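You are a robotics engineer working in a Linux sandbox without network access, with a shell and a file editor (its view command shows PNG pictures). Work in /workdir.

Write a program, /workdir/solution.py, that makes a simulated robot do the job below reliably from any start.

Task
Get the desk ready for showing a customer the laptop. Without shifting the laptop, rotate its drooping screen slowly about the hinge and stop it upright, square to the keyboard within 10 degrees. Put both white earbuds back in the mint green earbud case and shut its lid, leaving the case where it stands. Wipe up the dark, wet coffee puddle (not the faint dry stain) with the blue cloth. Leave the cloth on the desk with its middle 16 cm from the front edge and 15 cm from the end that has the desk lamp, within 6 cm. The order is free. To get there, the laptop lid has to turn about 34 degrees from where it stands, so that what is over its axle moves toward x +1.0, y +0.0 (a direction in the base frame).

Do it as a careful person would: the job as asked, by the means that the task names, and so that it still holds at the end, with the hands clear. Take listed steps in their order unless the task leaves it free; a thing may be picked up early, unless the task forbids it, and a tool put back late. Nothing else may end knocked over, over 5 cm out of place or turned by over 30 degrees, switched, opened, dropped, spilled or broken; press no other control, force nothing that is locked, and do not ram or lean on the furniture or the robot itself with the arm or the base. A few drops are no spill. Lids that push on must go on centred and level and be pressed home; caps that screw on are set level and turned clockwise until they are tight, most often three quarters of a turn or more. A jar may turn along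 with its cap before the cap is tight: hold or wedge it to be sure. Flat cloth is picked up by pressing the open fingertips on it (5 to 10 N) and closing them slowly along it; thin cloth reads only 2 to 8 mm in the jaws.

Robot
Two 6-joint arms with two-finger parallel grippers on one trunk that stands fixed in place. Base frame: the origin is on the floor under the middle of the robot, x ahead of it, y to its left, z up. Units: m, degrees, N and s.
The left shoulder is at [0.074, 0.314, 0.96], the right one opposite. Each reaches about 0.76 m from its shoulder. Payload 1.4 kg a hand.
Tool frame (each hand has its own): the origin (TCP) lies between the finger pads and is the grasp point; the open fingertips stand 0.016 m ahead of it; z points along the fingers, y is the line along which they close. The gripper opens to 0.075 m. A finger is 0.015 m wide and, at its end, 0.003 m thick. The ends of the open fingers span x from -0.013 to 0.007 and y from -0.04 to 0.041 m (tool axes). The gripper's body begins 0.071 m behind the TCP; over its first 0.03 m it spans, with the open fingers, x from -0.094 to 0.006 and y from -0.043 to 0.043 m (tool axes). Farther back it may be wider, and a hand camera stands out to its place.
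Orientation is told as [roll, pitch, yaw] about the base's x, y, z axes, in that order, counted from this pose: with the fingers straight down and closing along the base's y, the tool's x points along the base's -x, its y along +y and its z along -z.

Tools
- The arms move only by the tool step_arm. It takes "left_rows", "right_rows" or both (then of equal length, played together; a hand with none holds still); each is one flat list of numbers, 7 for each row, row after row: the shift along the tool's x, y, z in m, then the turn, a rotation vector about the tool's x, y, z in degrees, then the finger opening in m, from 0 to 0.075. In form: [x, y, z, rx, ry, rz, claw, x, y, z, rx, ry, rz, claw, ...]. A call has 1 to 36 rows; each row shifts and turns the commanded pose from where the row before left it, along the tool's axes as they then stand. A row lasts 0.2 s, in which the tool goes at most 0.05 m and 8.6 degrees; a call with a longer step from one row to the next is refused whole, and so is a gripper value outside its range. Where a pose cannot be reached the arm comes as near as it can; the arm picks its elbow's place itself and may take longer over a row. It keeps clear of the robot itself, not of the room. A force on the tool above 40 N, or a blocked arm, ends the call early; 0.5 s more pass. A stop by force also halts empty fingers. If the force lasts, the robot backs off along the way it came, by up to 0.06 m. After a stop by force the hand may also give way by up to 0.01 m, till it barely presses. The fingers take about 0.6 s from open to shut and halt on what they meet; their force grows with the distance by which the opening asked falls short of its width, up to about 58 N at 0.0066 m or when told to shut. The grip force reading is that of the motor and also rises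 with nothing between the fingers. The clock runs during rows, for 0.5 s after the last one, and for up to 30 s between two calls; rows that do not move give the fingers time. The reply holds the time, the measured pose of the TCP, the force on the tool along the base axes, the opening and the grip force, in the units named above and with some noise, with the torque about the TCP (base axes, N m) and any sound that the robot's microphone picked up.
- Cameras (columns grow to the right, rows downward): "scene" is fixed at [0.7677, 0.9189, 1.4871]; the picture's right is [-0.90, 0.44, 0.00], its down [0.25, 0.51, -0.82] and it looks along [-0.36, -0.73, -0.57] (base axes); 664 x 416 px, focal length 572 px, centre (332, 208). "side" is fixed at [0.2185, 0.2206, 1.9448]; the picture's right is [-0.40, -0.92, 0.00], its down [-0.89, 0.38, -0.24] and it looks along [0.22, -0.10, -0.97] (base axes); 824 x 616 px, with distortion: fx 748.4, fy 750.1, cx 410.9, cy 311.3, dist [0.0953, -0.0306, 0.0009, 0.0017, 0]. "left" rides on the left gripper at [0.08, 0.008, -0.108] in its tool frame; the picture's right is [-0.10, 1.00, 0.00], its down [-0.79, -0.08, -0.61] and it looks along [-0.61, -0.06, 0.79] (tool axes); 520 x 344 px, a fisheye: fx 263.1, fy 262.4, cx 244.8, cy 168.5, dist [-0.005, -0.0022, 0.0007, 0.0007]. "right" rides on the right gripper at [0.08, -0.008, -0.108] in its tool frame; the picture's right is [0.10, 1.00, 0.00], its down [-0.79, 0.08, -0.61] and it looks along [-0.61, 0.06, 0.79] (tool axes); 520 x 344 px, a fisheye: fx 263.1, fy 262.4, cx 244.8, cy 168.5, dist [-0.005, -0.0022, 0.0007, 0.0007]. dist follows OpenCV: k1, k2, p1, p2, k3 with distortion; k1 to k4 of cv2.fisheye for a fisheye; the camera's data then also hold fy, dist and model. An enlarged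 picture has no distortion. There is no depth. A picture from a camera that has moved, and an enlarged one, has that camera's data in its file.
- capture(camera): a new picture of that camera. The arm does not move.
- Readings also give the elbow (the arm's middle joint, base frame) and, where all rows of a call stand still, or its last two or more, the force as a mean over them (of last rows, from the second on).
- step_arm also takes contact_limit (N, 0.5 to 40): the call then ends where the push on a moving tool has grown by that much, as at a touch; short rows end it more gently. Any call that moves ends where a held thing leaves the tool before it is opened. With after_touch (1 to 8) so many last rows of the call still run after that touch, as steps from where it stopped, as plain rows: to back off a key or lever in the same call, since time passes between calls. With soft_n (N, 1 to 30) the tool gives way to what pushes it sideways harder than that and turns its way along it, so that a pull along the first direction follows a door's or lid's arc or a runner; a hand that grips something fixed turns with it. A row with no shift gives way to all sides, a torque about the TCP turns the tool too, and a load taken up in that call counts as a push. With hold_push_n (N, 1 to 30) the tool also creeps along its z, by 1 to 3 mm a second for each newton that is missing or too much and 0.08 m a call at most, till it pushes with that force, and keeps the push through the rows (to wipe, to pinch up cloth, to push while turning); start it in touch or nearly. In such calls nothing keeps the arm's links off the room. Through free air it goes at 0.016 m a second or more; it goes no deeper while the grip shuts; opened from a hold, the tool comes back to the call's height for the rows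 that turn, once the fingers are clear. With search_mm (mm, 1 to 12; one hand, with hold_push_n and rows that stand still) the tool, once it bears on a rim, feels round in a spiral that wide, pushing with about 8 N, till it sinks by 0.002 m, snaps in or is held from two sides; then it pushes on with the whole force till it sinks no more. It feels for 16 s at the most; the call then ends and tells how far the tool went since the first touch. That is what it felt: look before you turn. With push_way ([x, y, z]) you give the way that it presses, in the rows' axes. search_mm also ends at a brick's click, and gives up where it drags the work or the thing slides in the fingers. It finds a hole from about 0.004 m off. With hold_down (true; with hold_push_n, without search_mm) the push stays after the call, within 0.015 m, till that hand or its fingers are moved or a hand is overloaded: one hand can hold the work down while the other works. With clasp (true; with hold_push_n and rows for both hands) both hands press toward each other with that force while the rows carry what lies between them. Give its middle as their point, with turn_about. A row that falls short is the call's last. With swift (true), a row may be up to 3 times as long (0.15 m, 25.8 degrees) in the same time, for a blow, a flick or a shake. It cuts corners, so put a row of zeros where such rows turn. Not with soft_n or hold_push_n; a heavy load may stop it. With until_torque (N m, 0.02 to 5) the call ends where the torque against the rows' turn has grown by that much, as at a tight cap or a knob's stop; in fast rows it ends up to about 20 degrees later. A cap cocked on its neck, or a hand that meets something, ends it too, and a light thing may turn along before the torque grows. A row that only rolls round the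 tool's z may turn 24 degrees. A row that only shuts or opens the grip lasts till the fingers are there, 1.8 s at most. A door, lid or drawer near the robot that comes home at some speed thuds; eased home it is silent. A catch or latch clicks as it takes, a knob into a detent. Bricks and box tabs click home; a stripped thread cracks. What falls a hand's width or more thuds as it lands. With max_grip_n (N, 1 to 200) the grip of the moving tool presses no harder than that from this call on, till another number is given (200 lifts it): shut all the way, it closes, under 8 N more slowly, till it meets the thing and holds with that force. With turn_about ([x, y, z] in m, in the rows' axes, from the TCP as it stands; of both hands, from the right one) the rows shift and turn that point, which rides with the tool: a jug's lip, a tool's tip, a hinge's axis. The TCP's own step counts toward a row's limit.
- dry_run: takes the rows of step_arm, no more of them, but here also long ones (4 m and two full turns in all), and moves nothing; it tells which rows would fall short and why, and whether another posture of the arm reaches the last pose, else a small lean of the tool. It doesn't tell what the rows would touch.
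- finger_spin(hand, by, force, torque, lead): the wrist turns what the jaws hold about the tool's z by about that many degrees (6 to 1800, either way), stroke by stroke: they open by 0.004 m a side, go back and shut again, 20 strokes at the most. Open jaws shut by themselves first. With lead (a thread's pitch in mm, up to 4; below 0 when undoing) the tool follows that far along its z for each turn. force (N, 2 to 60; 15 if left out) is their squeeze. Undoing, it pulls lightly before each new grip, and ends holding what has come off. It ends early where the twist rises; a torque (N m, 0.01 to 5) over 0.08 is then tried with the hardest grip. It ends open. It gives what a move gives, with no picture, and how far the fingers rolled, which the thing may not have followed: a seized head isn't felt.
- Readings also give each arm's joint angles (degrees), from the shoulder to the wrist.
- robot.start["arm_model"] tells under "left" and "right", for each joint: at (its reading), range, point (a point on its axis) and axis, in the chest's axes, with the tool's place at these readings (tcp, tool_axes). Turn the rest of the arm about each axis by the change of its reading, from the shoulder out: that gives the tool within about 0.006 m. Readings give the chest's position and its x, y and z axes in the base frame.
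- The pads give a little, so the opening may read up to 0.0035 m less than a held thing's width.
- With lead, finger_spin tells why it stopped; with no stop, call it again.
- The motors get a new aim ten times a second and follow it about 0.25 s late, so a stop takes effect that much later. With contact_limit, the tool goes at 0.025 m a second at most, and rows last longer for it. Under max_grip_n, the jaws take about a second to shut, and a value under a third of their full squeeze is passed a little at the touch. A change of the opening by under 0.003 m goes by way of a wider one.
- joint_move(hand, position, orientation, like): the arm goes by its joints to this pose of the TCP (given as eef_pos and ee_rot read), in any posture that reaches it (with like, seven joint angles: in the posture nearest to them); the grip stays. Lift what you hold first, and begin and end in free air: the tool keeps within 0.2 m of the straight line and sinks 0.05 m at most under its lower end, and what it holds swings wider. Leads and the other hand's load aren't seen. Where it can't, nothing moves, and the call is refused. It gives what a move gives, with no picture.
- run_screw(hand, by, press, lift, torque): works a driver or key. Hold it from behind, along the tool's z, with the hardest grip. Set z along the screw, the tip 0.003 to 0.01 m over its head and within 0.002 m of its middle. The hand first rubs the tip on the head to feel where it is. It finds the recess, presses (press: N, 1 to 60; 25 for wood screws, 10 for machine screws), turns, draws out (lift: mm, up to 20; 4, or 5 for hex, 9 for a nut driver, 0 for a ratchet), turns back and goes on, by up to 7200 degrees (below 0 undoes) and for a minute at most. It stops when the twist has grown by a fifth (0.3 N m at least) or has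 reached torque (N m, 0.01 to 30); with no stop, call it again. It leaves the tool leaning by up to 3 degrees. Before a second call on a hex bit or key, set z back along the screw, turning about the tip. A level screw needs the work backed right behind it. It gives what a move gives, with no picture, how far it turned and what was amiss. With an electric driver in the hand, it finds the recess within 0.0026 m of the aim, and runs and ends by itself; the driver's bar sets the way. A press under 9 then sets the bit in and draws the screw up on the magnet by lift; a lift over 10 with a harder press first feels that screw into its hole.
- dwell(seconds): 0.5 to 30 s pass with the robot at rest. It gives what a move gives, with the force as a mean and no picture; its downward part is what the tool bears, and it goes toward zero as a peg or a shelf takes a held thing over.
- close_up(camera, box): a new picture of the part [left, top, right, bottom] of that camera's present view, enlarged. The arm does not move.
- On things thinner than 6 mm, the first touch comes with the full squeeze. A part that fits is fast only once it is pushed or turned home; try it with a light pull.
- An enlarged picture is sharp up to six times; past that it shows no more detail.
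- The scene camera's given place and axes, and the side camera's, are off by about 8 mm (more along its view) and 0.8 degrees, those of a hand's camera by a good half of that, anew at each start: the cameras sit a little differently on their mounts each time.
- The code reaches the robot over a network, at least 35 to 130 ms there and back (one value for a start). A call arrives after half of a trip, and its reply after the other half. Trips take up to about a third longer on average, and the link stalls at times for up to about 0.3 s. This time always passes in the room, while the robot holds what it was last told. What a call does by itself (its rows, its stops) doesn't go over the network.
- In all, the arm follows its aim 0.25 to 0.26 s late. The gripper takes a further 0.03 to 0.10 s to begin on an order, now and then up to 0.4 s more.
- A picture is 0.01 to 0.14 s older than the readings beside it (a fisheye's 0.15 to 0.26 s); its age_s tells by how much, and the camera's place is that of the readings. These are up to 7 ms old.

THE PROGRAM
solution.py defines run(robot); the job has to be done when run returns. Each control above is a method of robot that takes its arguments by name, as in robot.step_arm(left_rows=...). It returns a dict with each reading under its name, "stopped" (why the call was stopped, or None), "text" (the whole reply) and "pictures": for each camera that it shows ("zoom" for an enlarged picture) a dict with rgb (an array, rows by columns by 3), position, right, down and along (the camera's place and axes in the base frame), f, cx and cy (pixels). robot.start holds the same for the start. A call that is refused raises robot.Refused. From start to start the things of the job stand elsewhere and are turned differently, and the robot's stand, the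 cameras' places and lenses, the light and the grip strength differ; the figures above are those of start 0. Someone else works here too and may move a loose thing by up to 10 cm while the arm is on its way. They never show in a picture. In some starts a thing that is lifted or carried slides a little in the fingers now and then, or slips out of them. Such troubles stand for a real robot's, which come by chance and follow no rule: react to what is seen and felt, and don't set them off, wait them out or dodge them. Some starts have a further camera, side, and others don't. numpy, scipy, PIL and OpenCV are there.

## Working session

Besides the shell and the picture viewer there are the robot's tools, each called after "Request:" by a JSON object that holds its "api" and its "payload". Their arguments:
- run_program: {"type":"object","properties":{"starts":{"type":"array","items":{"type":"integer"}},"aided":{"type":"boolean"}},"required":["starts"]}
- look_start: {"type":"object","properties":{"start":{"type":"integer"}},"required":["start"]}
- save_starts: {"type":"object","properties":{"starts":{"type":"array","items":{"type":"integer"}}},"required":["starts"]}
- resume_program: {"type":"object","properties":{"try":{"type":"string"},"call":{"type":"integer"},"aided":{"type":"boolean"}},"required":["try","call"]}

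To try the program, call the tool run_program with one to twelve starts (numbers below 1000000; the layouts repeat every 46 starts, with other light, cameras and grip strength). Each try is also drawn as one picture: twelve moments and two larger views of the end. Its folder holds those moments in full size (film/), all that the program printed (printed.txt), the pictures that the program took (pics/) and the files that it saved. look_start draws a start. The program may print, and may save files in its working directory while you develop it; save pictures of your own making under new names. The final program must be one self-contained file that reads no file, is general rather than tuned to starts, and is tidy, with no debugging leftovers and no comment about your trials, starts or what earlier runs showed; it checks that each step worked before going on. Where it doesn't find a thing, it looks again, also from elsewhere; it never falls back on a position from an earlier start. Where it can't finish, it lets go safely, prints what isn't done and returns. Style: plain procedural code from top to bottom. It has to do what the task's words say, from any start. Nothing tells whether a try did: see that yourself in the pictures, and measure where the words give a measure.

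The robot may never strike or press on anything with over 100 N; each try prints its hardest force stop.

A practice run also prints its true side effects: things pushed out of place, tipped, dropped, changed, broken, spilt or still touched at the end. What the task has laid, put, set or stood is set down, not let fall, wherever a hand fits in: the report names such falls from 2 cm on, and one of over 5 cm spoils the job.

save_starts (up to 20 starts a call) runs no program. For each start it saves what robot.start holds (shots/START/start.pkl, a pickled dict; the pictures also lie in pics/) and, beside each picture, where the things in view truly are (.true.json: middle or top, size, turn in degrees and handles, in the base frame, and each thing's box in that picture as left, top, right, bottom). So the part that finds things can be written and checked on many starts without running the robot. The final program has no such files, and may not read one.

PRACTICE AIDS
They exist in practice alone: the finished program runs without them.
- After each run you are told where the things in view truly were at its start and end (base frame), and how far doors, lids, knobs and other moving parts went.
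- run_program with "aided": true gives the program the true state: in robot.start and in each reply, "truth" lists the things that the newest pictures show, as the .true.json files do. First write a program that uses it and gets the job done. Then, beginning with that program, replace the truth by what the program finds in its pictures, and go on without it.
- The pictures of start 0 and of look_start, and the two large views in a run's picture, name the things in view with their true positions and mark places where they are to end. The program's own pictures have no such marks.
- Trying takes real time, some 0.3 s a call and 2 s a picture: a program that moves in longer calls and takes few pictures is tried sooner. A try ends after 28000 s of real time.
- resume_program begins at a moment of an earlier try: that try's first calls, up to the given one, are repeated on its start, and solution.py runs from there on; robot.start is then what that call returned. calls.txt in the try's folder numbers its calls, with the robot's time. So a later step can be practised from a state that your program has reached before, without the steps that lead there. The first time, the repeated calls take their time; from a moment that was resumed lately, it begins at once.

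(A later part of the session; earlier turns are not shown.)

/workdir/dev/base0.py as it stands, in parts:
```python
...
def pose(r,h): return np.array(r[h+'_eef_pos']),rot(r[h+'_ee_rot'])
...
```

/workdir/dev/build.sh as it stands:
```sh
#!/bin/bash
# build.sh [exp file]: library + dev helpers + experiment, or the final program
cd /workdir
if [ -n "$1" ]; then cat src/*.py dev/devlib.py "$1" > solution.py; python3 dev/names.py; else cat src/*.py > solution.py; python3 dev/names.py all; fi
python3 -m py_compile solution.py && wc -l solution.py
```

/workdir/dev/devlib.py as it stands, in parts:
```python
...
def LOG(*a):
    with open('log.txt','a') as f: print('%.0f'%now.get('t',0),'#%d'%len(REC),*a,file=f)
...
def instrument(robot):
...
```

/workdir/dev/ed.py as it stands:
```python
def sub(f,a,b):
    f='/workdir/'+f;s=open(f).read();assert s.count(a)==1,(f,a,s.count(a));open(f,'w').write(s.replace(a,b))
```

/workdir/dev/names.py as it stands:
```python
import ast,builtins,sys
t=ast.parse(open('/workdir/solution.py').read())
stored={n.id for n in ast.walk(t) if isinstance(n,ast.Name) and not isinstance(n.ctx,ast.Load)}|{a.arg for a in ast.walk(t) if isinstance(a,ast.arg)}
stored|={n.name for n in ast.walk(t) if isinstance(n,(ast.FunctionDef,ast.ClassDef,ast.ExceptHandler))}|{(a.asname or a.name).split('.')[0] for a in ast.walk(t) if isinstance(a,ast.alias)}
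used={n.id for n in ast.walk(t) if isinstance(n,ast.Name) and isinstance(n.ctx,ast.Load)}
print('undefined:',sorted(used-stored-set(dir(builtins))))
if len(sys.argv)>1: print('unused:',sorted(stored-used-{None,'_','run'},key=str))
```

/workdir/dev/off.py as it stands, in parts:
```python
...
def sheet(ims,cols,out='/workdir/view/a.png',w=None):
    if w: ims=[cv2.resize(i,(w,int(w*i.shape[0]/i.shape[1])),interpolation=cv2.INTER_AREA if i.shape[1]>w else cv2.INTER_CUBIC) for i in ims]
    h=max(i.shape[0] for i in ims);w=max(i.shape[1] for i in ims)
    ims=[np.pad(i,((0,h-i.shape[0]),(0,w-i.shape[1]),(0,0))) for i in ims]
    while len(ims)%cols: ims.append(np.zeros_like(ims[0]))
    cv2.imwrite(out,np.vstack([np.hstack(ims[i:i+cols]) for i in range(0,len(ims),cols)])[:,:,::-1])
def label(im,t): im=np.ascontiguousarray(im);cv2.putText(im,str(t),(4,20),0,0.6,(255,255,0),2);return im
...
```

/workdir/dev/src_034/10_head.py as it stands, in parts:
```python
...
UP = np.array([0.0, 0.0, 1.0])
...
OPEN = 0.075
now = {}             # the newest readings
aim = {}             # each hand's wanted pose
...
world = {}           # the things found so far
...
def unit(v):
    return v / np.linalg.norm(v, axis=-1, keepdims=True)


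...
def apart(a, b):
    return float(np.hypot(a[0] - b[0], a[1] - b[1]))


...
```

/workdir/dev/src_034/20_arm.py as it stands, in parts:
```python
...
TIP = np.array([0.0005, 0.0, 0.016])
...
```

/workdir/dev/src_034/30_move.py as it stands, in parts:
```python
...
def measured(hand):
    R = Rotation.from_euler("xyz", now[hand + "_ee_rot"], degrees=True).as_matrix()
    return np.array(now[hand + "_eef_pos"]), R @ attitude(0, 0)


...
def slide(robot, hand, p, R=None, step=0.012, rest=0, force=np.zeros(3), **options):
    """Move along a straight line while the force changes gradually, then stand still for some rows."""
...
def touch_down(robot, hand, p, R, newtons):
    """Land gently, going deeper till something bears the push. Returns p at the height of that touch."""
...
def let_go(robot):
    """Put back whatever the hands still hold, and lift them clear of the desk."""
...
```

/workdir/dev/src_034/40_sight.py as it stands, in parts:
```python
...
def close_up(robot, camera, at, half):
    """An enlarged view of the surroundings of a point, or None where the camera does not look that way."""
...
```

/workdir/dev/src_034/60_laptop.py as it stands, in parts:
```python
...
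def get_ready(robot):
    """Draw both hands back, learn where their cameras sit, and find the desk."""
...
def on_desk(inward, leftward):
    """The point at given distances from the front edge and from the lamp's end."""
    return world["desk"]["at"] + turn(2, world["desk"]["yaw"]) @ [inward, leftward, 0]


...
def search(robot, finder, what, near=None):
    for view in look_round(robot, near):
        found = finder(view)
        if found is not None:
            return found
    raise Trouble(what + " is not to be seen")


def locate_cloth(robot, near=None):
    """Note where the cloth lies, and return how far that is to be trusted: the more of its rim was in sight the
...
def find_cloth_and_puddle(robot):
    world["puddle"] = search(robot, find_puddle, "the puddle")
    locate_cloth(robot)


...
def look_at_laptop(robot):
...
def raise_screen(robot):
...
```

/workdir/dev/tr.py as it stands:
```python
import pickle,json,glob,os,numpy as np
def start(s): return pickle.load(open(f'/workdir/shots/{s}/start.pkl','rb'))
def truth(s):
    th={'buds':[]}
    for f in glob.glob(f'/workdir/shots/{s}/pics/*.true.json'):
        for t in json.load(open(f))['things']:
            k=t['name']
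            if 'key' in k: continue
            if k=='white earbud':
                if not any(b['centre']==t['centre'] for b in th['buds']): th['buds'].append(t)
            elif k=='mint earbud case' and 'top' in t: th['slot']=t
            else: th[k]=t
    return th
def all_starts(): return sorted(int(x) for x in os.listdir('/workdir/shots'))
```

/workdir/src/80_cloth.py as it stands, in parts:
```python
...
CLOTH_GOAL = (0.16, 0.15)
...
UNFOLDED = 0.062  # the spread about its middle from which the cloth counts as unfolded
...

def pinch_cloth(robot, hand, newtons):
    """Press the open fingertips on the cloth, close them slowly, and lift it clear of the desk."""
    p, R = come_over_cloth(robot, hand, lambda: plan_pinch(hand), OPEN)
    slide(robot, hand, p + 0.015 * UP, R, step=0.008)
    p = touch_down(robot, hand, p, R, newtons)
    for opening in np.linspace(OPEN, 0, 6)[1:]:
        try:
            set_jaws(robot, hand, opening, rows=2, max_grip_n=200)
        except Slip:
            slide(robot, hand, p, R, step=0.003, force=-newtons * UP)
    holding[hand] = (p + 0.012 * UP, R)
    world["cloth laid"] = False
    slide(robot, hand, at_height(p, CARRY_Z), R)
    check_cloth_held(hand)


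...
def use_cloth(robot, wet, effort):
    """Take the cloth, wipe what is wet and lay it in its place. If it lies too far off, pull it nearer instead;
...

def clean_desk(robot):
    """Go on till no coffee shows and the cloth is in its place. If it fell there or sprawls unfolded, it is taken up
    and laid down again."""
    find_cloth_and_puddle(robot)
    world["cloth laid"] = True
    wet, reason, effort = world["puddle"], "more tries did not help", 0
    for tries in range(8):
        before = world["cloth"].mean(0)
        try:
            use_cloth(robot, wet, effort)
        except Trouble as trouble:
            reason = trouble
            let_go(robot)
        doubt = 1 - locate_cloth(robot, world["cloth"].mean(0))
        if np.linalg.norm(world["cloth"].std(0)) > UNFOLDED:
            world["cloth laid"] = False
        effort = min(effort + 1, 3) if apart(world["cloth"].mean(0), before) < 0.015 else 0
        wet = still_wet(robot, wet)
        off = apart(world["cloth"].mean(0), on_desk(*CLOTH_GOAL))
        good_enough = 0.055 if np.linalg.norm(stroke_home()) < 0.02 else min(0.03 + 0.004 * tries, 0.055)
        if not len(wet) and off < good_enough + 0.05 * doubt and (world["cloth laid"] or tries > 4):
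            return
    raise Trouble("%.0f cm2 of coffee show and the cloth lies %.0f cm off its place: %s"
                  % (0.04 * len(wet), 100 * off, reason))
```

```bash
cd /workdir && dev/build.sh && for d in runs/036_*; do echo "== $d"; grep -E "LEAN|az .* q |drag|TROUBLE|heard" $d/log.txt | cut -d' ' -f1,3- | cut -c1-130; done; sed -n '/^def get_ready/,/^def fixed_cameras/p;/^def look_at_laptop/,/^def on_lid/p;/^def raise_screen/,/^# ----/p' solution.py
```

```text
undefined: []
unused: []
1815 solution.py
== runs/036_start13805
32 touch_down drag_cloth r want [713.5 -95.7 767.3] err [ -1.6   0.5 -14.9] F [-6.3, -2.1, 5.6]
55 right az 18 tilt 42 lean 0 q [18. 65. 46. 13.  0. -0.]
63 LEAN   0.0 free -0.23 pressed -0.68 torque  0.00 -0.19 z 744.8 dq [ 0.1 -0.1 -0.3  1.4 -0.6 -0.3]
71 LEAN   4.0 free -0.02 pressed -0.46 torque -0.04 -0.26 z 747.2 dq [ 0.  -0.  -0.3  1.1 -0.2 -0.5]
78 LEAN   8.0 free -0.07 pressed -0.31 torque  0.01 -0.29 z 749.3 dq [ 0.  -0.4  0.4  0.6 -0.2 -0.3]
86 LEAN  -4.0 free  0.09 pressed  0.91 torque  0.03  0.25 z 744.1 dq [ 0.1 -0.1  0.   0.9  0.9  0.4]
93 LEAN  -8.0 free  0.04 pressed  0.81 torque  0.02  0.25 z 747.6 dq [-0.1 -0.5  0.5  0.9  0.7  0.5]
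100 LEAN   0.0 free  0.00 pressed -0.45 torque -0.02 -0.25 z 745.0 dq [-0.   0.2 -0.2  0.5 -0.3 -0.3]
112 LEAN width 0.007 10.6
116 LEAN width up 0.007
== runs/036_start13834
31 touch_down drag_cloth r want [701.2 -44.7 767.3] err [-2.7 -1.7 -1.5] F [-5.1, -3.4, 6.1]
56 right az 23 tilt 42 lean 0 q [23. 65. 47. 12. -0.  0.]
63 LEAN   0.0 free -0.15 pressed  1.13 torque  0.01  0.22 z 756.2 dq [-0.2 -0.6  1.2 -0.1  1.   0.6]
68 LEAN   4.0 free -0.13 pressed -0.52 torque -0.03 -0.31 z 757.2 dq [ 0.  -0.6  0.7  1.  -0.4 -0.4]
74 LEAN   8.0 free -0.03 pressed -0.45 torque  0.00 -0.34 z 759.8 dq [-0.1 -0.7  0.9 -0.1 -0.3 -0.3]
79 LEAN  -4.0 free -0.03 pressed  0.76 torque -0.01  0.25 z 759.0 dq [ 0.  -0.8  0.7  1.   0.6  0.5]
84 LEAN  -8.0 free -0.00 pressed  0.63 torque  0.05  0.35 z 761.6 dq [-0.1 -0.8  0.5  0.9  0.7  0.2]
90 LEAN   0.0 free  0.00 pressed  0.91 torque -0.03  0.29 z 756.5 dq [-0.3 -0.4  0.4  1.4  1.1  0.2]
102 LEAN width 0.006 18.0
106 LEAN width up 0.005
== runs/036_start9206
31 touch_down drag_cloth r want [694.6 -50.4 767.3] err [-1.6  0.9 -5.8] F [-5.4, -2.8, 5.7]
55 right az 22 tilt 42 lean 0 q [22. 66. 45. 13. -0.  0.]
62 LEAN   0.0 free -0.15 pressed -0.76 torque  0.07 -0.25 z 751.5 dq [-0.  -0.1 -0.5  1.7 -0.5 -0.5]
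69 LEAN   4.0 free  0.31 pressed -0.83 torque -0.04 -0.30 z 753.2 dq [ 0.  -0.2 -0.2  1.4 -0.7 -0.5]
75 LEAN   8.0 free -0.01 pressed -0.34 torque -0.01 -0.23 z 756.1 dq [ 0.  -0.3  0.5  0.9 -0.2 -0.3]
81 LEAN  -4.0 free -0.04 pressed  0.32 torque  0.03  0.12 z 749.9 dq [ 0.1 -0.3  0.4  0.7  0.3  0.1]
88 LEAN  -8.0 free  0.14 pressed  0.87 torque  0.04  0.32 z 752.2 dq [ 0.  -0.4  0.6  0.2  0.7  0.5]
95 LEAN   0.0 free  0.22 pressed -0.98 torque -0.04 -0.32 z 750.5 dq [ 0.2 -0.3  0.4  0.7 -0.9 -0.4]
108 LEAN width 0.0058 7.8
112 LEAN width up 0.0054
== runs/036_start9211
24 right az 40 tilt 42 lean 0 q [ 22.  65.  47.  14.  12. -13.]
32 LEAN   0.0 free -0.22 pressed  0.82 torque  0.01  0.22 z 737.7 dq [ 0.  -0.5  1.1  0.   0.6  0.3]
39 LEAN   4.0 free  0.09 pressed -0.63 torque -0.01 -0.35 z 738.5 dq [-0.1  0.1  0.2  0.2 -0.5 -0.6]
47 LEAN   8.0 free  0.05 pressed -0.75 torque -0.04 -0.28 z 741.4 dq [ 0.1 -0.1  0.6 -0.6 -0.7 -0.3]
55 LEAN  -4.0 free  0.17 pressed  1.15 torque  0.03  0.21 z 739.0 dq [-0.2 -0.   0.1  0.8  0.9  0.3]
62 LEAN  -8.0 free  0.19 pressed  1.08 torque  0.03  0.26 z 739.9 dq [-0.1 -0.  -0.1  0.9  0.9  0.4]
70 LEAN   0.0 free -0.15 pressed -0.37 torque  0.02 -0.34 z 735.0 dq [-0.2 -0.2  1.1 -0.5 -0.4 -0.3]
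95 LEAN width 0.0066 10.3
99 LEAN width up 0.0066
== runs/036_start9244
29 touch_down drag_cloth l want [669.2  30.6 768.3] err [ 2.  -2.6  6.5] F [-8.7, 3.6, 7.1]
52 left az -26 tilt 42 lean 0 q [-26.  65.  46.  13.  -0.   0.]
58 LEAN   0.0 free -0.07 pressed -0.52 torque -0.03 -0.30 z 762.3 dq [-0.1 -0.7  0.1  0.9 -0.5 -0.2]
64 LEAN   4.0 free -0.05 pressed -1.32 torque -0.02 -0.31 z 764.2 dq [ 0.3 -0.8  0.1  0.8 -1.5 -0.3]
69 LEAN   8.0 free  0.18 pressed -0.67 torque -0.08 -0.34 z 767.0 dq [ 0.1 -1.2  0.4  0.2 -0.6 -0.3]
75 LEAN  -4.0 free  0.03 pressed  0.42 torque  0.05  0.35 z 761.8 dq [-0.1 -0.3 -0.5  1.   0.2  0.4]
80 LEAN  -8.0 free  0.11 pressed  0.84 torque -0.00  0.37 z 764.5 dq [-0.  -0.5 -0.3  0.1  0.6  0.6]
85 LEAN   0.0 free  0.00 pressed -0.81 torque -0.09 -0.28 z 762.6 dq [-0.  -0.5  0.2  0.1 -0.3 -0.9]
99 LEAN width 0.0038 7.6
102 LEAN width up 0.0032
def get_ready(robot):
    """Draw both hands back, learn where their cameras sit, and find the desk."""
    now.update(robot.start)
    lenses.update(robot.start["pictures"])
    for hand in HANDS:
        p, R = aim[hand] = sent[hand] = measured(hand)
        jaws[hand] = OPEN
        lens = lenses[hand]
        camera_in_hand[hand] = (R.T @ (lens["position"] - p), R.T @ lens_axes(lens))
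    views = [read_picture(camera, picture) for camera, picture in lenses.items()]
    for hand in HANDS:
        travel(robot, hand, *posture(hand, bearing(aim[hand][0] - SHOULDER[hand]), 0.24, 0.96, 15))
        views.append(capture(robot, hand))
        mount[hand] = find_mount(hand, [view for view in views if view["camera"] == hand])
    views += [capture(robot, camera) for camera in fixed_cameras()]
    desk = find_desk(views)
    for hand, swing in (("right", -30), ("right", 30), ("left", -30), ("right", -70)):
        if desk is None:
            travel(robot, hand, *posture(hand, swing, 0.26, 0.98, 10))
            views.append(capture(robot, hand))
            desk = find_desk(views)
    if desk is None:
        raise Trouble("the desk's edges are not to be seen")
    world["desk"] = desk


def fixed_cameras():
def look_at_laptop(robot):
    for hand, swing in (("left", 0), ("left", -20), ("left", 25), ("right", 35), ("right", 10), ("right", -20)):
        make_room(robot, hand)
        travel(robot, hand, *posture(hand, world["desk"]["yaw"] + swing, 0.24, 0.99, 50), OPEN, room=0.05)
        laptop = find_laptop(capture(robot, hand))
        if laptop is not None:
            return laptop
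    raise Trouble("the laptop's display is not to be seen")


def on_lid(angles):
def raise_screen(robot):
    laptop = world["laptop"] = look_at_laptop(robot)
    goal = 88.5
    for _ in range(4):
        if abs(laptop["angle"] - 90) < 5.5:
            return
        turn_screen(robot, laptop["angle"] + goal - 90, goal)
        seen = look_at_laptop(robot)
        if apart(seen["at"], laptop["at"]) > 0.04:
            laptop.update(seen)
        else:
            laptop["angle"] = seen["angle"]
            goal += np.clip(0.4 * (90 - seen["angle"]), -4, 4)
    if abs(laptop["angle"] - 90) > 8:
        raise Trouble("the screen stands at %.0f degrees" % laptop["angle"])


# ---------------------------------------------------------------- the earbuds and their case
```

View /workdir/runs/036_start9244/film.png

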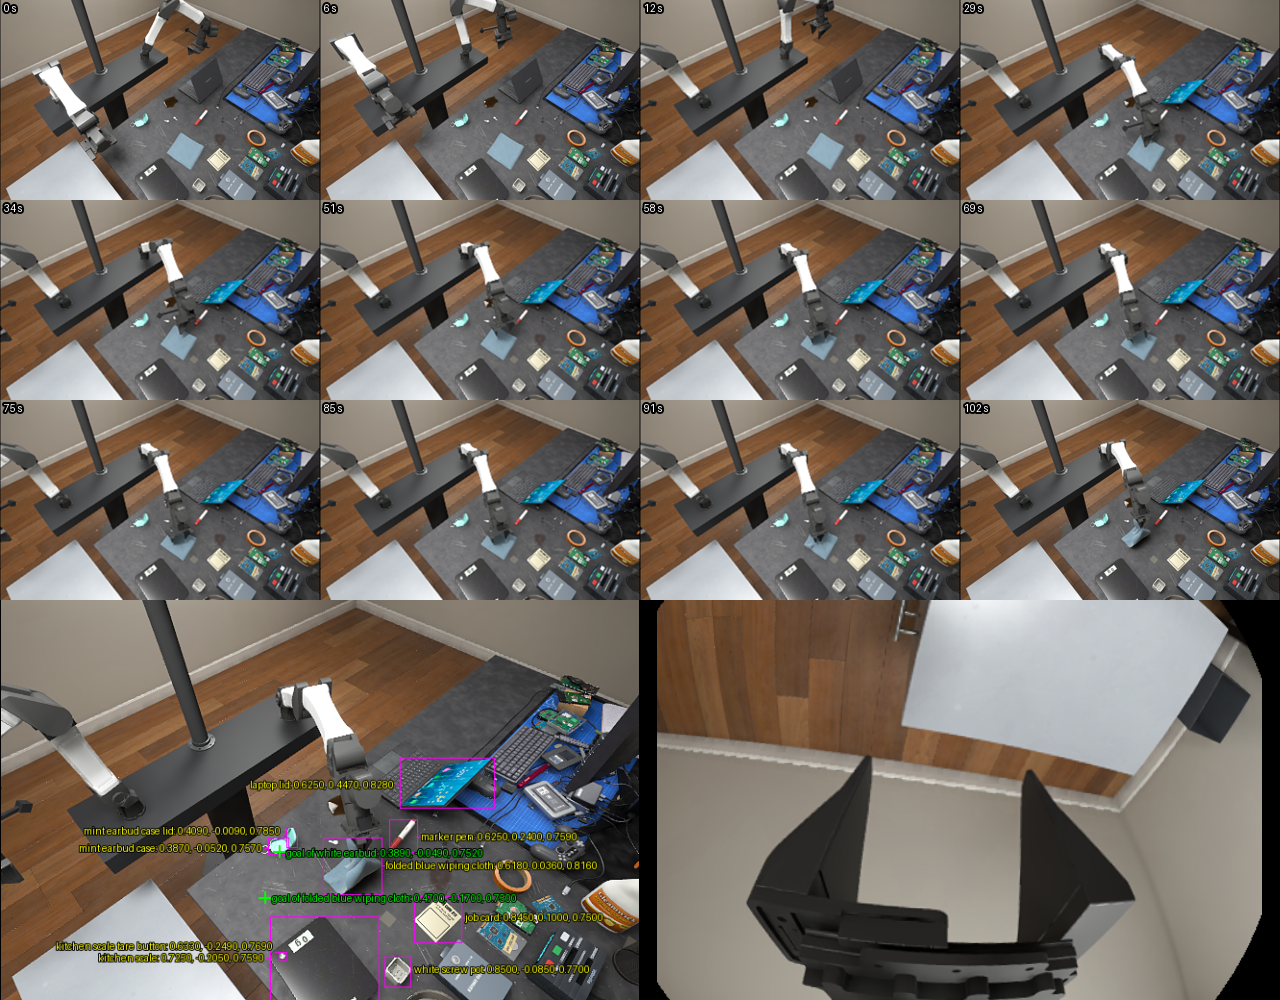

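```bash
cd /workdir/dev && python3 - <<'EOF'
from ed import sub
f='src/60_laptop.py'
sub(f,'''    """Draw both hands back, learn where their cameras sit, and find the desk."""''',
'''    """Draw both hands back, learn where their cameras sit, and find the desk and the laptop to keep clear of."""''')
sub(f,'''    world["desk"] = desk
''','''    world["desk"] = desk
    world["laptop"] = look_at_laptop(robot)
''')
sub(f,'''    laptop = world["laptop"] = look_at_laptop(robot)
    goal = 88.5
''','''    laptop, goal = world["laptop"], 88.5
''')
f='src/80_cloth.py'
sub(f,'''def pinch_cloth(robot, hand, newtons):
''','''def level_fingertips(robot, hand, p, R, newtons):
    """Rock the pressing hand the way that it is twisted, till both open fingertips bear alike. Returns that pose."""
    axis = unit(np.cross(R[:, 1], UP))
    axis *= np.copysign(1, axis @ now[hand + "_ft_torque"])
    rock = Rotation.from_rotvec(axis, degrees=True).as_matrix()
    for _ in range(6):
        if axis @ now[hand + "_ft_torque"] < 0.1:
            break
        p, R = p + (R - rock @ R) @ TIP - np.radians(OPEN / 2) * UP, rock @ R
        slide(robot, hand, p, R, rest=1, force=-newtons * UP)
    return p, R


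def pinch_cloth(robot, hand, newtons):
''')
sub(f,'''    p = touch_down(robot, hand, p, R, newtons)
    for opening''','''    p, level = level_fingertips(robot, hand, touch_down(robot, hand, p, R, newtons), R, newtons)
    for opening''')
sub(f,'''            slide(robot, hand, p, R, step=0.003, force=-newtons * UP)
''','''            slide(robot, hand, p, level, step=0.003, force=-newtons * UP)
''')
sub(f,'''        if np.linalg.norm(world["cloth"].std(0)) > UNFOLDED:
            world["cloth laid"] = False
''','')
sub(f,'''def clean_desk(robot):
    """Go on till no coffee shows and the cloth is in its place. If it fell there or sprawls unfolded, it is taken up
    and laid down again."""
''','''def sprawls_onto_case():
    if "case" not in world or np.linalg.norm(world["cloth"].std(0)) < UNFOLDED:
        return False
    return np.linalg.norm(world["cloth"] - world["case"]["at"], axis=1).min() < 0.05


def clean_desk(robot):
    """Go on till no coffee shows and the cloth is in its place. If it fell there or sprawls onto the case,
    it is taken up and laid down again."""
''')
sub(f,'''    wet, reason, effort = world["puddle"], "more tries did not help", 0
    for tries in range(8):
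''','''    wet, reason, effort, gatherings = world["puddle"], "more tries did not help", 0, 0
    for tries in range(10):
''')
sub(f,'''        off = apart(world["cloth"].mean(0), on_desk(*CLOTH_GOAL))
''','''        if not len(wet) and gatherings < 2 and sprawls_onto_case():
            world["cloth laid"], gatherings = False, gatherings + 1
        off = apart(world["cloth"].mean(0), on_desk(*CLOTH_GOAL))
''')
sub(f,'''(world["cloth laid"] or tries > 4)''','''(world["cloth laid"] or tries > 6)''')
EOF
cat > e_lev.py <<'EOF'
def run(robot):
    robot=instrument(robot)
    get_ready(robot);raise_screen(robot);find_cloth_and_puddle(robot);world["case"]=search(robot,rough_case,"case")
    l0=level_fingertips;s0=slide;on=[]
    def tell(h):
        R=aim[h][1];a=unit(np.cross(R[:,1],UP));p,Rm=measured(h)
        LOG('LEAN %5.1f torque %5.2f z %.1f Fz %.1f'%(np.degrees(np.arcsin(R[2,1])),a@now[h+'_ft_torque'],1000*(p+Rm@TIP)[2],now[h+'_contact_force'][2]))
    def sl(robot,h,*a,**k):
        s0(robot,h,*a,**k)
        if on: tell(h)
    def lev(robot,h,*a):
        tell(h);on.append(1)
        try: return l0(robot,h,*a)
        finally: on.clear()
    def carry(robot,hand,*a):
        close_up(robot,'scene',aim[hand][0]-0.08*UP,0.17);raise StopIteration
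    globals().update(slide=sl,level_fingertips=lev,carry_cloth=carry);world['cloth laid']=True
    try:
        for _ in range(4):
            try: use_cloth(robot,world['puddle'],0)
            except Trouble: let_go(robot)
            locate_cloth(robot,world['cloth'].mean(0))
    except StopIteration: pass
EOF
cd .. && dev/build.sh dev/e_lev.py
```

```text
undefined: []
1973 solution.py
```

Request:
{"api": "run_program", "payload": {"starts": [13805,9206,9211,9244,125]}}

```text
start 13805: the program ran to its end; ended at 114 s after 46 calls; force stops 0; side effects: cloth is still touched; cloth was laid on the spill, not wiped over it; picture: runs/037_start13805/film.png
truly, at the start (base frame, m): laptop lid middle [0.555, 0.35, 0.844], turned to 55.9 degrees (shut 0.0, open 115.0); white earbud middle [0.452, -0.133, 0.755], turned -31.0 degrees; mint earbud case top [0.515, -0.215, 0.752], turned 123.0 degrees; white earbud middle [0.615, 0.022, 0.755], turned -98.0 degrees; mint earbud case lid middle [0.477, -0.239, 0.785], turned to 110.5 degrees (shut 0.0, open 125.0); folded blue wiping cloth middle [0.74, -0.085, 0.753], its own corners [[0.653, -0.021, 0.751], [0.653, -0.028, 0.753], [0.657, -0.026, 0.754], [0.661, -0.023, 0.756]], 27% lying open; desk front corner top [0.5, -0.15, 0.75], turned -90.0 degrees; mint earbud case middle [0.518, -0.213, 0.757], turned 123.0 degrees; laptop control key middle [0.502, 0.462, 0.765], slid to -0.0 (shut 0.0, open 0.001); laptop fn key middle [0.502, 0.445, 0.765], slid to -0.0 (shut 0.0, open 0.001); laptop sys key middle [0.502, 0.428, 0.765], slid to -0.0 (shut 0.0, open 0.001); laptop shift key middle [0.519, 0.454, 0.765], slid to -0.0 (shut 0.0, open 0.001); laptop alt key middle [0.502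, 0.412, 0.765], slid to -0.0 (shut 0.0, open 0.001); earbud case ring middle [0.554, -0.195, 0.752], turned to -0.0 degrees (shut 0.0, open 100.0); laptop z key middle [0.519, 0.428, 0.765], slid to -0.0 (shut 0.0, open 0.001); laptop caps key middle [0.537, 0.458, 0.765], slid to -0.0 (shut 0.0, open 0.001)
truly, at the end (base frame, m): laptop lid middle [0.607, 0.35, 0.859], turned to 90.1 degrees (shut 0.0, open 115.0); white earbud middle [0.452, -0.133, 0.755], turned -31.0 degrees; mint earbud case top [0.515, -0.215, 0.752], turned 123.0 degrees; white earbud middle [0.615, 0.022, 0.755], turned -98.0 degrees; mint earbud case lid middle [0.477, -0.239, 0.785], turned to 110.5 degrees (shut 0.0, open 125.0); folded blue wiping cloth middle [0.674, -0.1, 0.878], its own corners [[0.605, -0.107, 0.845], [0.607, -0.106, 0.856], [0.61, -0.103, 0.857], [0.613, -0.1, 0.857]], 11% lying open; desk front corner top [0.5, -0.15, 0.75], turned -90.0 degrees; earbud case ring middle [0.554, -0.195, 0.752], turned to -0.0 degrees (shut 0.0, open 100.0); mint earbud case middle [0.518, -0.213, 0.757], turned 123.0 degrees; kitchen scale middle [0.775, -0.305, 0.759], turned -97.0 degrees; kitchen scale tare button middle [0.683, -0.349, 0.769], slid to -0.0 (shut 0.0, open 0.002); marker pen middle [0.675, 0.14, 0.759], turned -84.0 degrees; white screw pot middle [0.9, -0.185, 0.77], turned -90.0 degrees; job card middle [0.895, 0.0, 0.75], turned -6.0 degrees; laptop port middle [0.593, 0.218, 0.758], slid to 0.0 (shut 0.0, open 0.0); laptop power button middle [0.577, 0.222, 0.766], slid to -0.0 (shut 0.0, open 0.001)
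truly, parts that move: laptop lid turns from 0 (shut) to 115 (open) degrees: 55.9 at the start, 55.9 to 90.1 on the way, 90.1 at the end; mint earbud case lid turns from 0 (shut) to 125 (open) degrees: 110.5 at the start, 110.5 to 110.5 on the way, 110.5 at the end; laptop control key slides from 0 (shut) to 1 (open) mm: -0 at the start, -0 to -0 on the way, -0 at the end; laptop fn key slides from 0 (shut) to 1 (open) mm: -0 at the start, -0 to -0 on the way, -0 at the end; laptop sys key slides from 0 (shut) to 1 (open) mm: -0 at the start, -0 to -0 on the way, -0 at the end; laptop shift key slides from 0 (shut) to 1 (open) mm: -0 at the start, -0 to -0 on the way, -0 at the end; laptop alt key slides from 0 (shut) to 1 (open) mm: -0 at the start, -0 to -0 on the way, -0 at the end; earbud case ring turns from 0 (shut) to 100 (open) degrees: -0 at the start, -0 to -0 on the way, -0 at the end

start 9206: the program ran to its end; ended at 121 s after 50 calls; force stops 0; side effects: cloth is still touched; cloth was laid on the spill, not wiped over it; picture: runs/037_start9206/film.png
truly, at the start (base frame, m): laptop lid middle [0.555, 0.4, 0.844], turned to 55.9 degrees (shut 0.0, open 115.0); white earbud middle [0.371, -0.024, 0.755], turned -9.0 degrees; mint earbud case top [0.508, -0.059, 0.752], turned 104.0 degrees; white earbud middle [0.634, 0.065, 0.755], turned 107.0 degrees; mint earbud case lid middle [0.465, -0.07, 0.785], turned to 110.5 degrees (shut 0.0, open 125.0); folded blue wiping cloth middle [0.74, -0.035, 0.753], its own corners [[0.653, 0.029, 0.751], [0.653, 0.022, 0.753], [0.657, 0.024, 0.754], [0.661, 0.027, 0.756]], 27% lying open; desk front corner top [0.5, -0.1, 0.75], turned -90.0 degrees; laptop control key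 middle [0.502, 0.512, 0.765], slid to -0.0 (shut 0.0, open 0.001); laptop fn key middle [0.502, 0.495, 0.765], slid to -0.0 (shut 0.0, open 0.001); laptop sys key middle [0.502, 0.478, 0.765], slid to -0.0 (shut 0.0, open 0.001); laptop alt key middle [0.502, 0.462, 0.765], slid to -0.0 (shut 0.0, open 0.001); laptop shift key middle [0.519, 0.504, 0.765], slid to -0.0 (shut 0.0, open 0.001); laptop z key middle [0.519, 0.478, 0.765], slid to -0.0 (shut 0.0, open 0.001); laptop x key middle [0.519, 0.462, 0.765], slid to -0.0 (shut 0.0, open 0.001); laptop caps key middle [0.537, 0.508, 0.765], slid to -0.0 (shut 0.0, open 0.001); laptop c key middle [0.519, 0.446, 0.765], slid to -0.0 (shut 0.0, open 0.001)
truly, at the end (base frame, m): laptop lid middle [0.607, 0.4, 0.859], turned to 90.0 degrees (shut 0.0, open 115.0); white earbud middle [0.371, -0.024, 0.755], turned -9.0 degrees; mint earbud case top [0.508, -0.059, 0.752], turned 104.0 degrees; white earbud middle [0.634, 0.065, 0.755], turned 107.0 degrees; mint earbud case lid middle [0.465, -0.07, 0.785], turned to 110.5 degrees (shut 0.0, open 125.0); folded blue wiping cloth middle [0.657, -0.049, 0.879], its own corners [[0.596, -0.067, 0.844], [0.595, -0.064, 0.856], [0.599, -0.06, 0.857], [0.602, -0.056, 0.857]], 10% lying open; desk front corner top [0.5, -0.1, 0.75], turned -90.0 degrees; earbud case ring middle [0.551, -0.052, 0.752], turned to -0.0 degrees (shut 0.0, open 100.0); mint earbud case middle [0.512, -0.058, 0.757], turned 104.0 degrees; kitchen scale tare button middle [0.683, -0.299, 0.769], slid to -0.0 (shut 0.0, open 0.002); kitchen scale middle [0.775, -0.255, 0.759], turned -97.0 degrees; marker pen middle [0.675, 0.19, 0.759], turned -84.0 degrees; white screw pot middle [0.9,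 -0.135, 0.77], turned -90.0 degrees; job card middle [0.895, 0.05, 0.75], turned -6.0 degrees; laptop port middle [0.593, 0.268, 0.758], slid to -0.0 (shut 0.0, open 0.0); laptop power button middle [0.577, 0.272, 0.766], slid to -0.0 (shut 0.0, open 0.001)
truly, parts that move: laptop lid turns from 0 (shut) to 115 (open) degrees: 55.9 at the start, 55.9 to 90 on the way, 90 at the end; mint earbud case lid turns from 0 (shut) to 125 (open) degrees: 110.5 at the start, 110.5 to 110.5 on the way, 110.5 at the end; laptop control key slides from 0 (shut) to 1 (open) mm: -0 at the start, -0 to -0 on the way, -0 at the end; laptop fn key slides from 0 (shut) to 1 (open) mm: -0 at the start, -0 to -0 on the way, -0 at the end; laptop sys key slides from 0 (shut) to 1 (open) mm: -0 at the start, -0 to -0 on the way, -0 at the end; laptop alt key slides from 0 (shut) to 1 (open) mm: -0 at the start, -0 to -0 on the way, -0 at the end; laptop shift key slides from 0 (shut) to 1 (open) mm: -0 at the start, -0 to -0 on the way, -0 at the end; laptop z key slides from 0 (shut) to 1 (open) mm: -0 at the start, -0 to -0 on the way, -0 at the end

start 9211: the program ran to its end; ended at 84 s after 36 calls; force stops 0; side effects: cloth is still touched; cloth was laid on the spill, not wiped over it; picture: runs/037_start9211/film.png
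truly, at the start (base frame, m): laptop lid middle [0.455, 0.4, 0.844], turned to 55.9 degrees (shut 0.0, open 115.0); white earbud middle [0.327, -0.056, 0.755], turned -136.0 degrees; mint earbud case top [0.476, -0.095, 0.752], turned -24.0 degrees; white earbud middle [0.489, 0.081, 0.755], turned 149.0 degrees; mint earbud case lid middle [0.494, -0.054, 0.785], turned to 110.5 degrees (shut 0.0, open 125.0); folded blue wiping cloth middle [0.64, -0.035, 0.753], its own corners [[0.553, 0.029, 0.751], [0.553, 0.022, 0.753], [0.557, 0.024, 0.754], [0.561, 0.027, 0.756]], 27% lying open; desk front corner top [0.4, -0.1, 0.75], turned -90.0 degrees; laptop control key middle [0.402, 0.512, 0.765], slid to -0.0 (shut 0.0, open 0.001); laptop fn key middle [0.402, 0.495, 0.765], slid to -0.0 (shut 0.0, open 0.001); laptop sys key middle [0.402, 0.478, 0.765], slid to -0.0 (shut 0.0, open 0.001); laptop shift key middle [0.419, 0.504, 0.765], slid to -0.0 (shut 0.0, open 0.001); laptop alt key middle [0.402, 0.462, 0.765], slid to -0.0 (shut 0.0, open 0.001); laptop z key middle [0.419, 0.478, 0.765], slid to -0.0 (shut 0.0, open 0.001); laptop caps key middle [0.437, 0.508, 0.765], slid to -0.0 (shut 0.0, open 0.001); laptop a key middle [0.437, 0.486, 0.765], slid to -0.0 (shut 0.0, open 0.001); laptop tab key middle [0.454, 0.511, 0.765], slid to -0.0 (shut 0.0, open 0.001)
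truly, at the end (base frame, m): laptop lid middle [0.508, 0.4, 0.859], turned to 91.1 degrees (shut 0.0, open 115.0); white earbud middle [0.327, -0.056, 0.755], turned -136.0 degrees; mint earbud case top [0.476, -0.095, 0.752], turned -24.0 degrees; white earbud middle [0.489, 0.081, 0.755], turned 149.0 degrees; mint earbud case lid middle [0.494, -0.054, 0.785], turned to 110.5 degrees (shut 0.0, open 125.0); folded blue wiping cloth middle [0.628, -0.03, 0.872], its own corners [[0.583, -0.049, 0.841], [0.587, -0.044, 0.851], [0.589, -0.04, 0.852], [0.594, -0.034, 0.852]], 11% lying open; desk front corner top [0.4, -0.1, 0.75], turned -90.0 degrees; mint earbud case middle [0.474, -0.098, 0.757], turned -24.0 degrees; earbud case ring middle [0.455, -0.133, 0.752], turned to -0.0 degrees (shut 0.0, open 100.0); white screw pot middle [0.8, -0.135, 0.77], turned -90.0 degrees; job card middle [0.795, 0.05, 0.75], turned -6.0 degrees; kitchen scale middle [0.675, -0.255, 0.759], turned -97.0 degrees; marker pen middle [0.575, 0.19, 0.759], turned -84.0 degrees; kitchen scale tare button middle [0.583, -0.299, 0.769], slid to -0.0 (shut 0.0, open 0.002); box lock screw middle [0.881, -0.03, 0.783], turned to 0.0 degrees (shut 0.0, open 90.0); stray screw middle [0.825, -0.24, 0.752], turned -30.0 degrees
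truly, parts that move: laptop lid turns from 0 (shut) to 115 (open) degrees: 55.9 at the start, 55.9 to 91.1 on the way, 91.1 at the end; mint earbud case lid turns from 0 (shut) to 125 (open) degrees: 110.5 at the start, 110.5 to 110.5 on the way, 110.5 at the end; laptop control key slides from 0 (shut) to 1 (open) mm: -0 at the start, -0 to -0 on the way, -0 at the end; laptop fn key slides from 0 (shut) to 1 (open) mm: -0 at the start, -0 to -0 on the way, -0 at the end; laptop sys key slides from 0 (shut) to 1 (open) mm: -0 at the start, -0 to -0 on the way, -0 at the end; laptop shift key slides from 0 (shut) to 1 (open) mm: -0 at the start, -0 to -0 on the way, -0 at the end; laptop alt key slides from 0 (shut) to 1 (open) mm: -0 at the start, -0 to -0 on the way, -0 at the end; laptop z key slides from 0 (shut) to 1 (open) mm: -0 at the start, -0 to -0 on the way, -0 at the end

start 9244: the program ran to its end; ended at 122 s after 47 calls; force stops 0; side effects: cloth is still touched; cloth was laid on the spill, not wiped over it; picture: runs/037_start9244/film.png
truly, at the start (base frame, m): laptop lid middle [0.505, 0.45, 0.844], turned to 55.9 degrees (shut 0.0, open 115.0); white earbud middle [0.493, 0.076, 0.755], turned -63.0 degrees; mint earbud case top [0.389, -0.049, 0.752], turned -27.0 degrees; white earbud middle [0.519, 0.125, 0.755], turned 90.0 degrees; mint earbud case lid middle [0.409, -0.009, 0.785], turned to 110.5 degrees (shut 0.0, open 125.0); folded blue wiping cloth middle [0.69, 0.015, 0.753], its own corners [[0.603, 0.079, 0.751], [0.603, 0.072, 0.753], [0.607, 0.074, 0.754], [0.611, 0.077, 0.756]], 27% lying open; desk front corner top [0.45, -0.05, 0.75], turned -90.0 degrees; laptop control key middle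 [0.452, 0.562, 0.765], slid to -0.0 (shut 0.0, open 0.001); laptop fn key middle [0.452, 0.545, 0.765], slid to -0.0 (shut 0.0, open 0.001); laptop sys key middle [0.452, 0.528, 0.765], slid to -0.0 (shut 0.0, open 0.001); laptop alt key middle [0.452, 0.512, 0.765], slid to -0.0 (shut 0.0, open 0.001); laptop shift key middle [0.469, 0.554, 0.765], slid to -0.0 (shut 0.0, open 0.001); laptop z key middle [0.469, 0.528, 0.765], slid to -0.0 (shut 0.0, open 0.001); laptop x key middle [0.469, 0.512, 0.765], slid to -0.0 (shut 0.0, open 0.001); laptop space key middle [0.452, 0.462, 0.765], slid to -0.0 (shut 0.0, open 0.001); laptop c key middle [0.469, 0.496, 0.765], slid to -0.0 (shut 0.0, open 0.001)
truly, at the end (base frame, m): laptop lid middle [0.556, 0.45, 0.859], turned to 89.5 degrees (shut 0.0, open 115.0); white earbud middle [0.493, 0.076, 0.755], turned -63.0 degrees; mint earbud case top [0.389, -0.049, 0.752], turned -27.0 degrees; white earbud middle [0.519, 0.125, 0.755], turned 90.0 degrees; mint earbud case lid middle [0.409, -0.009, 0.785], turned to 110.5 degrees (shut 0.0, open 125.0); folded blue wiping cloth middle [0.638, 0.034, 0.891], its own corners [[0.56, 0.098, 0.903], [0.567, 0.094, 0.908], [0.569, 0.093, 0.916], [0.574, 0.09, 0.921]], 11% lying open; desk front corner top [0.45, -0.05, 0.75], turned -90.0 degrees; marker pen middle [0.625, 0.24, 0.759], turned -84.0 degrees; job card middle [0.845, 0.1, 0.75], turned -6.0 degrees; mint earbud case middle [0.387, -0.052, 0.757], turned -27.0 degrees; white screw pot middle [0.85, -0.085, 0.77], turned -90.0 degrees; kitchen scale middle [0.725, -0.205, 0.759], turned -97.0 degrees; kitchen scale tare button middle [0.633, -0.249, 0.769], slid to -0.0 (shut 0.0, open 0.002); earbud case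 ring middle [0.366, -0.086, 0.752], turned to -0.0 degrees (shut 0.0, open 100.0); black rubber bumper middle [0.732, 0.308, 0.753], turned 10.0 degrees; box lock screw middle [0.931, 0.02, 0.783], turned to 0.0 degrees (shut 0.0, open 90.0)
truly, parts that move: laptop lid turns from 0 (shut) to 115 (open) degrees: 55.9 at the start, 55.9 to 89.5 on the way, 89.5 at the end; mint earbud case lid turns from 0 (shut) to 125 (open) degrees: 110.5 at the start, 110.5 to 110.5 on the way, 110.5 at the end; laptop control key slides from 0 (shut) to 1 (open) mm: -0 at the start, -0 to -0 on the way, -0 at the end; laptop fn key slides from 0 (shut) to 1 (open) mm: -0 at the start, -0 to -0 on the way, -0 at the end; laptop sys key slides from 0 (shut) to 1 (open) mm: -0 at the start, -0 to -0 on the way, -0 at the end; laptop alt key slides from 0 (shut) to 1 (open) mm: -0 at the start, -0 to -0 on the way, -0 at the end; laptop shift key slides from 0 (shut) to 1 (open) mm: -0 at the start, -0 to -0 on the way, -0 at the end; laptop z key slides from 0 (shut) to 1 (open) mm: -0 at the start, -0 to -0 on the way, -0 at the end

start 125: the program ran to its end; ended at 116 s after 45 calls; force stops 0; side effects: cloth is still touched; cloth was laid on the spill, not wiped over it; picture: runs/037_start125/film.png
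truly, at the start (base frame, m): laptop lid middle [0.505, 0.4, 0.844], turned to 55.9 degrees (shut 0.0, open 115.0); white earbud middle [0.512, 0.053, 0.755], turned 121.0 degrees; mint earbud case top [0.421, -0.14, 0.752], turned -66.0 degrees; white earbud middle [0.525, 0.118, 0.755], turned 153.0 degrees; mint earbud case lid middle [0.462, -0.122, 0.785], turned to 110.5 degrees (shut 0.0, open 125.0); folded blue wiping cloth middle [0.69, -0.035, 0.753], its own corners [[0.603, 0.029, 0.751], [0.603, 0.022, 0.753], [0.607, 0.024, 0.754], [0.611, 0.027, 0.756]], 27% lying open; desk front corner top [0.45, -0.1, 0.75], turned -90.0 degrees; earbud case ring middle [0.38, -0.154, 0.752], turned to -0.0 degrees (shut 0.0, open 100.0); laptop control key middle [0.452, 0.512, 0.765], slid to -0.0 (shut 0.0, open 0.001); mint earbud case middle [0.418, -0.142, 0.757], turned -66.0 degrees; laptop fn key middle [0.452, 0.495, 0.765], slid to -0.0 (shut 0.0, open 0.001); laptop sys key middle [0.452, 0.478, 0.765], slid to -0.0 (shut 0.0, open 0.001); laptop shift key middle [0.469, 0.504, 0.765], slid to -0.0 (shut 0.0, open 0.001); laptop alt key middle [0.452, 0.462, 0.765], slid to -0.0 (shut 0.0, open 0.001); laptop z key middle [0.469, 0.478, 0.765], slid to -0.0 (shut 0.0, open 0.001); laptop caps key middle [0.487, 0.508, 0.765], slid to -0.0 (shut 0.0, open 0.001)
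truly, at the end (base frame, m): laptop lid middle [0.562, 0.4, 0.859], turned to 93.4 degrees (shut 0.0, open 115.0); white earbud middle [0.512, 0.053, 0.755], turned 121.0 degrees; mint earbud case top [0.421, -0.14, 0.752], turned -66.0 degrees; white earbud middle [0.525, 0.118, 0.755], turned 153.0 degrees; mint earbud case lid middle [0.462, -0.122, 0.785], turned to 110.5 degrees (shut 0.0, open 125.0); folded blue wiping cloth middle [0.643, -0.055, 0.87], its own corners [[0.592, -0.073, 0.82], [0.593, -0.07, 0.831], [0.591, -0.059, 0.833], [0.596, -0.053, 0.834]], 12% lying open; desk front corner top [0.45, -0.1, 0.75], turned -90.0 degrees; kitchen scale middle [0.725, -0.255, 0.759], turned -97.0 degrees; mint earbud case middle [0.418, -0.142, 0.757], turned -66.0 degrees; kitchen scale tare button middle [0.633, -0.299, 0.769], slid to -0.0 (shut 0.0, open 0.002); white screw pot middle [0.85, -0.135, 0.77], turned -90.0 degrees; marker pen middle [0.625, 0.19, 0.759], turned -84.0 degrees; job card middle [0.845, 0.05, 0.75], turned -6.0 degrees; earbud case ring middle [0.38, -0.154, 0.752], turned to -0.0 degrees (shut 0.0, open 100.0); black rubber bumper middle [0.732, 0.258, 0.753], turned 10.0 degrees; laptop power button middle [0.527, 0.272, 0.766], slid to -0.0 (shut 0.0, open 0.001)
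truly, parts that move: laptop lid turns from 0 (shut) to 115 (open) degrees: 55.9 at the start, 55.9 to 93.4 on the way, 93.4 at the end; mint earbud case lid turns from 0 (shut) to 125 (open) degrees: 110.5 at the start, 110.5 to 110.5 on the way, 110.5 at the end; earbud case ring turns from 0 (shut) to 100 (open) degrees: -0 at the start, -0 to -0 on the way, -0 at the end; laptop control key slides from 0 (shut) to 1 (open) mm: -0 at the start, -0 to -0 on the way, -0 at the end; laptop fn key slides from 0 (shut) to 1 (open) mm: -0 at the start, -0 to -0 on the way, -0 at the end; laptop sys key slides from 0 (shut) to 1 (open) mm: -0 at the start, -0 to -0 on the way, -0 at the end; laptop shift key slides from 0 (shut) to 1 (open) mm: -0 at the start, -0 to -0 on the way, -0 at the end; laptop alt key slides from 0 (shut) to 1 (open) mm: -0 at the start, -0 to -0 on the way, -0 at the end
```

```bash
cd /workdir && dev/build.sh && for d in runs/037_*; do echo "== $d"; grep -E "LEAN|pinch_cloth (left|right) w|TROUBLE|heard" $d/log.txt | cut -d' ' -f1,3- | cut -c1-100; done; cd dev; python3 - <<'EOF'
from off import *
sheet([label(cv2.imread(sorted(glob.glob(d+'/pics/*_zoom.png'))[-1])[:,:,::-1],d.split('start')[-1]) for d in sorted(glob.glob('/workdir/runs/037_*'))],3,w=360)
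EOF
```

```text
undefined: []
unused: []
1834 solution.py
== runs/037_start125
94 LEAN   0.0 torque -0.23 z 764.8 Fz 11.6
95 LEAN  -1.0 torque -0.00 z 765.1 Fz 9.8
116 pinch_cloth right w 0.0067
== runs/037_start13805
96 LEAN   0.0 torque -0.25 z 744.5 Fz 10.2
97 LEAN  -1.0 torque -0.22 z 743.7 Fz 10.6
98 LEAN  -2.0 torque -0.03 z 743.6 Fz 10.6
114 pinch_cloth right w 0.0059
== runs/037_start9206
97 LEAN   0.0 torque -0.27 z 751.1 Fz 11.0
98 LEAN  -1.0 torque -0.23 z 750.8 Fz 9.6
98 LEAN  -2.0 torque -0.13 z 749.9 Fz 9.2
100 LEAN  -3.0 torque -0.15 z 749.9 Fz 9.8
100 LEAN  -4.0 torque  0.14 z 749.7 Fz 11.2
121 pinch_cloth right w 0.0079
== runs/037_start9211
67 LEAN   0.0 torque  0.20 z 737.5 Fz 9.8
68 LEAN   1.0 torque -0.09 z 737.3 Fz 9.2
84 pinch_cloth right w 0.0053
== runs/037_start9244
103 LEAN  -0.0 torque -0.35 z 762.0 Fz 11.5
104 LEAN  -1.0 torque -0.17 z 762.3 Fz 9.6
105 LEAN  -2.0 torque -0.12 z 762.0 Fz 9.2
106 LEAN  -3.0 torque  0.10 z 761.5 Fz 11.4
122 pinch_cloth left w 0.0049
```

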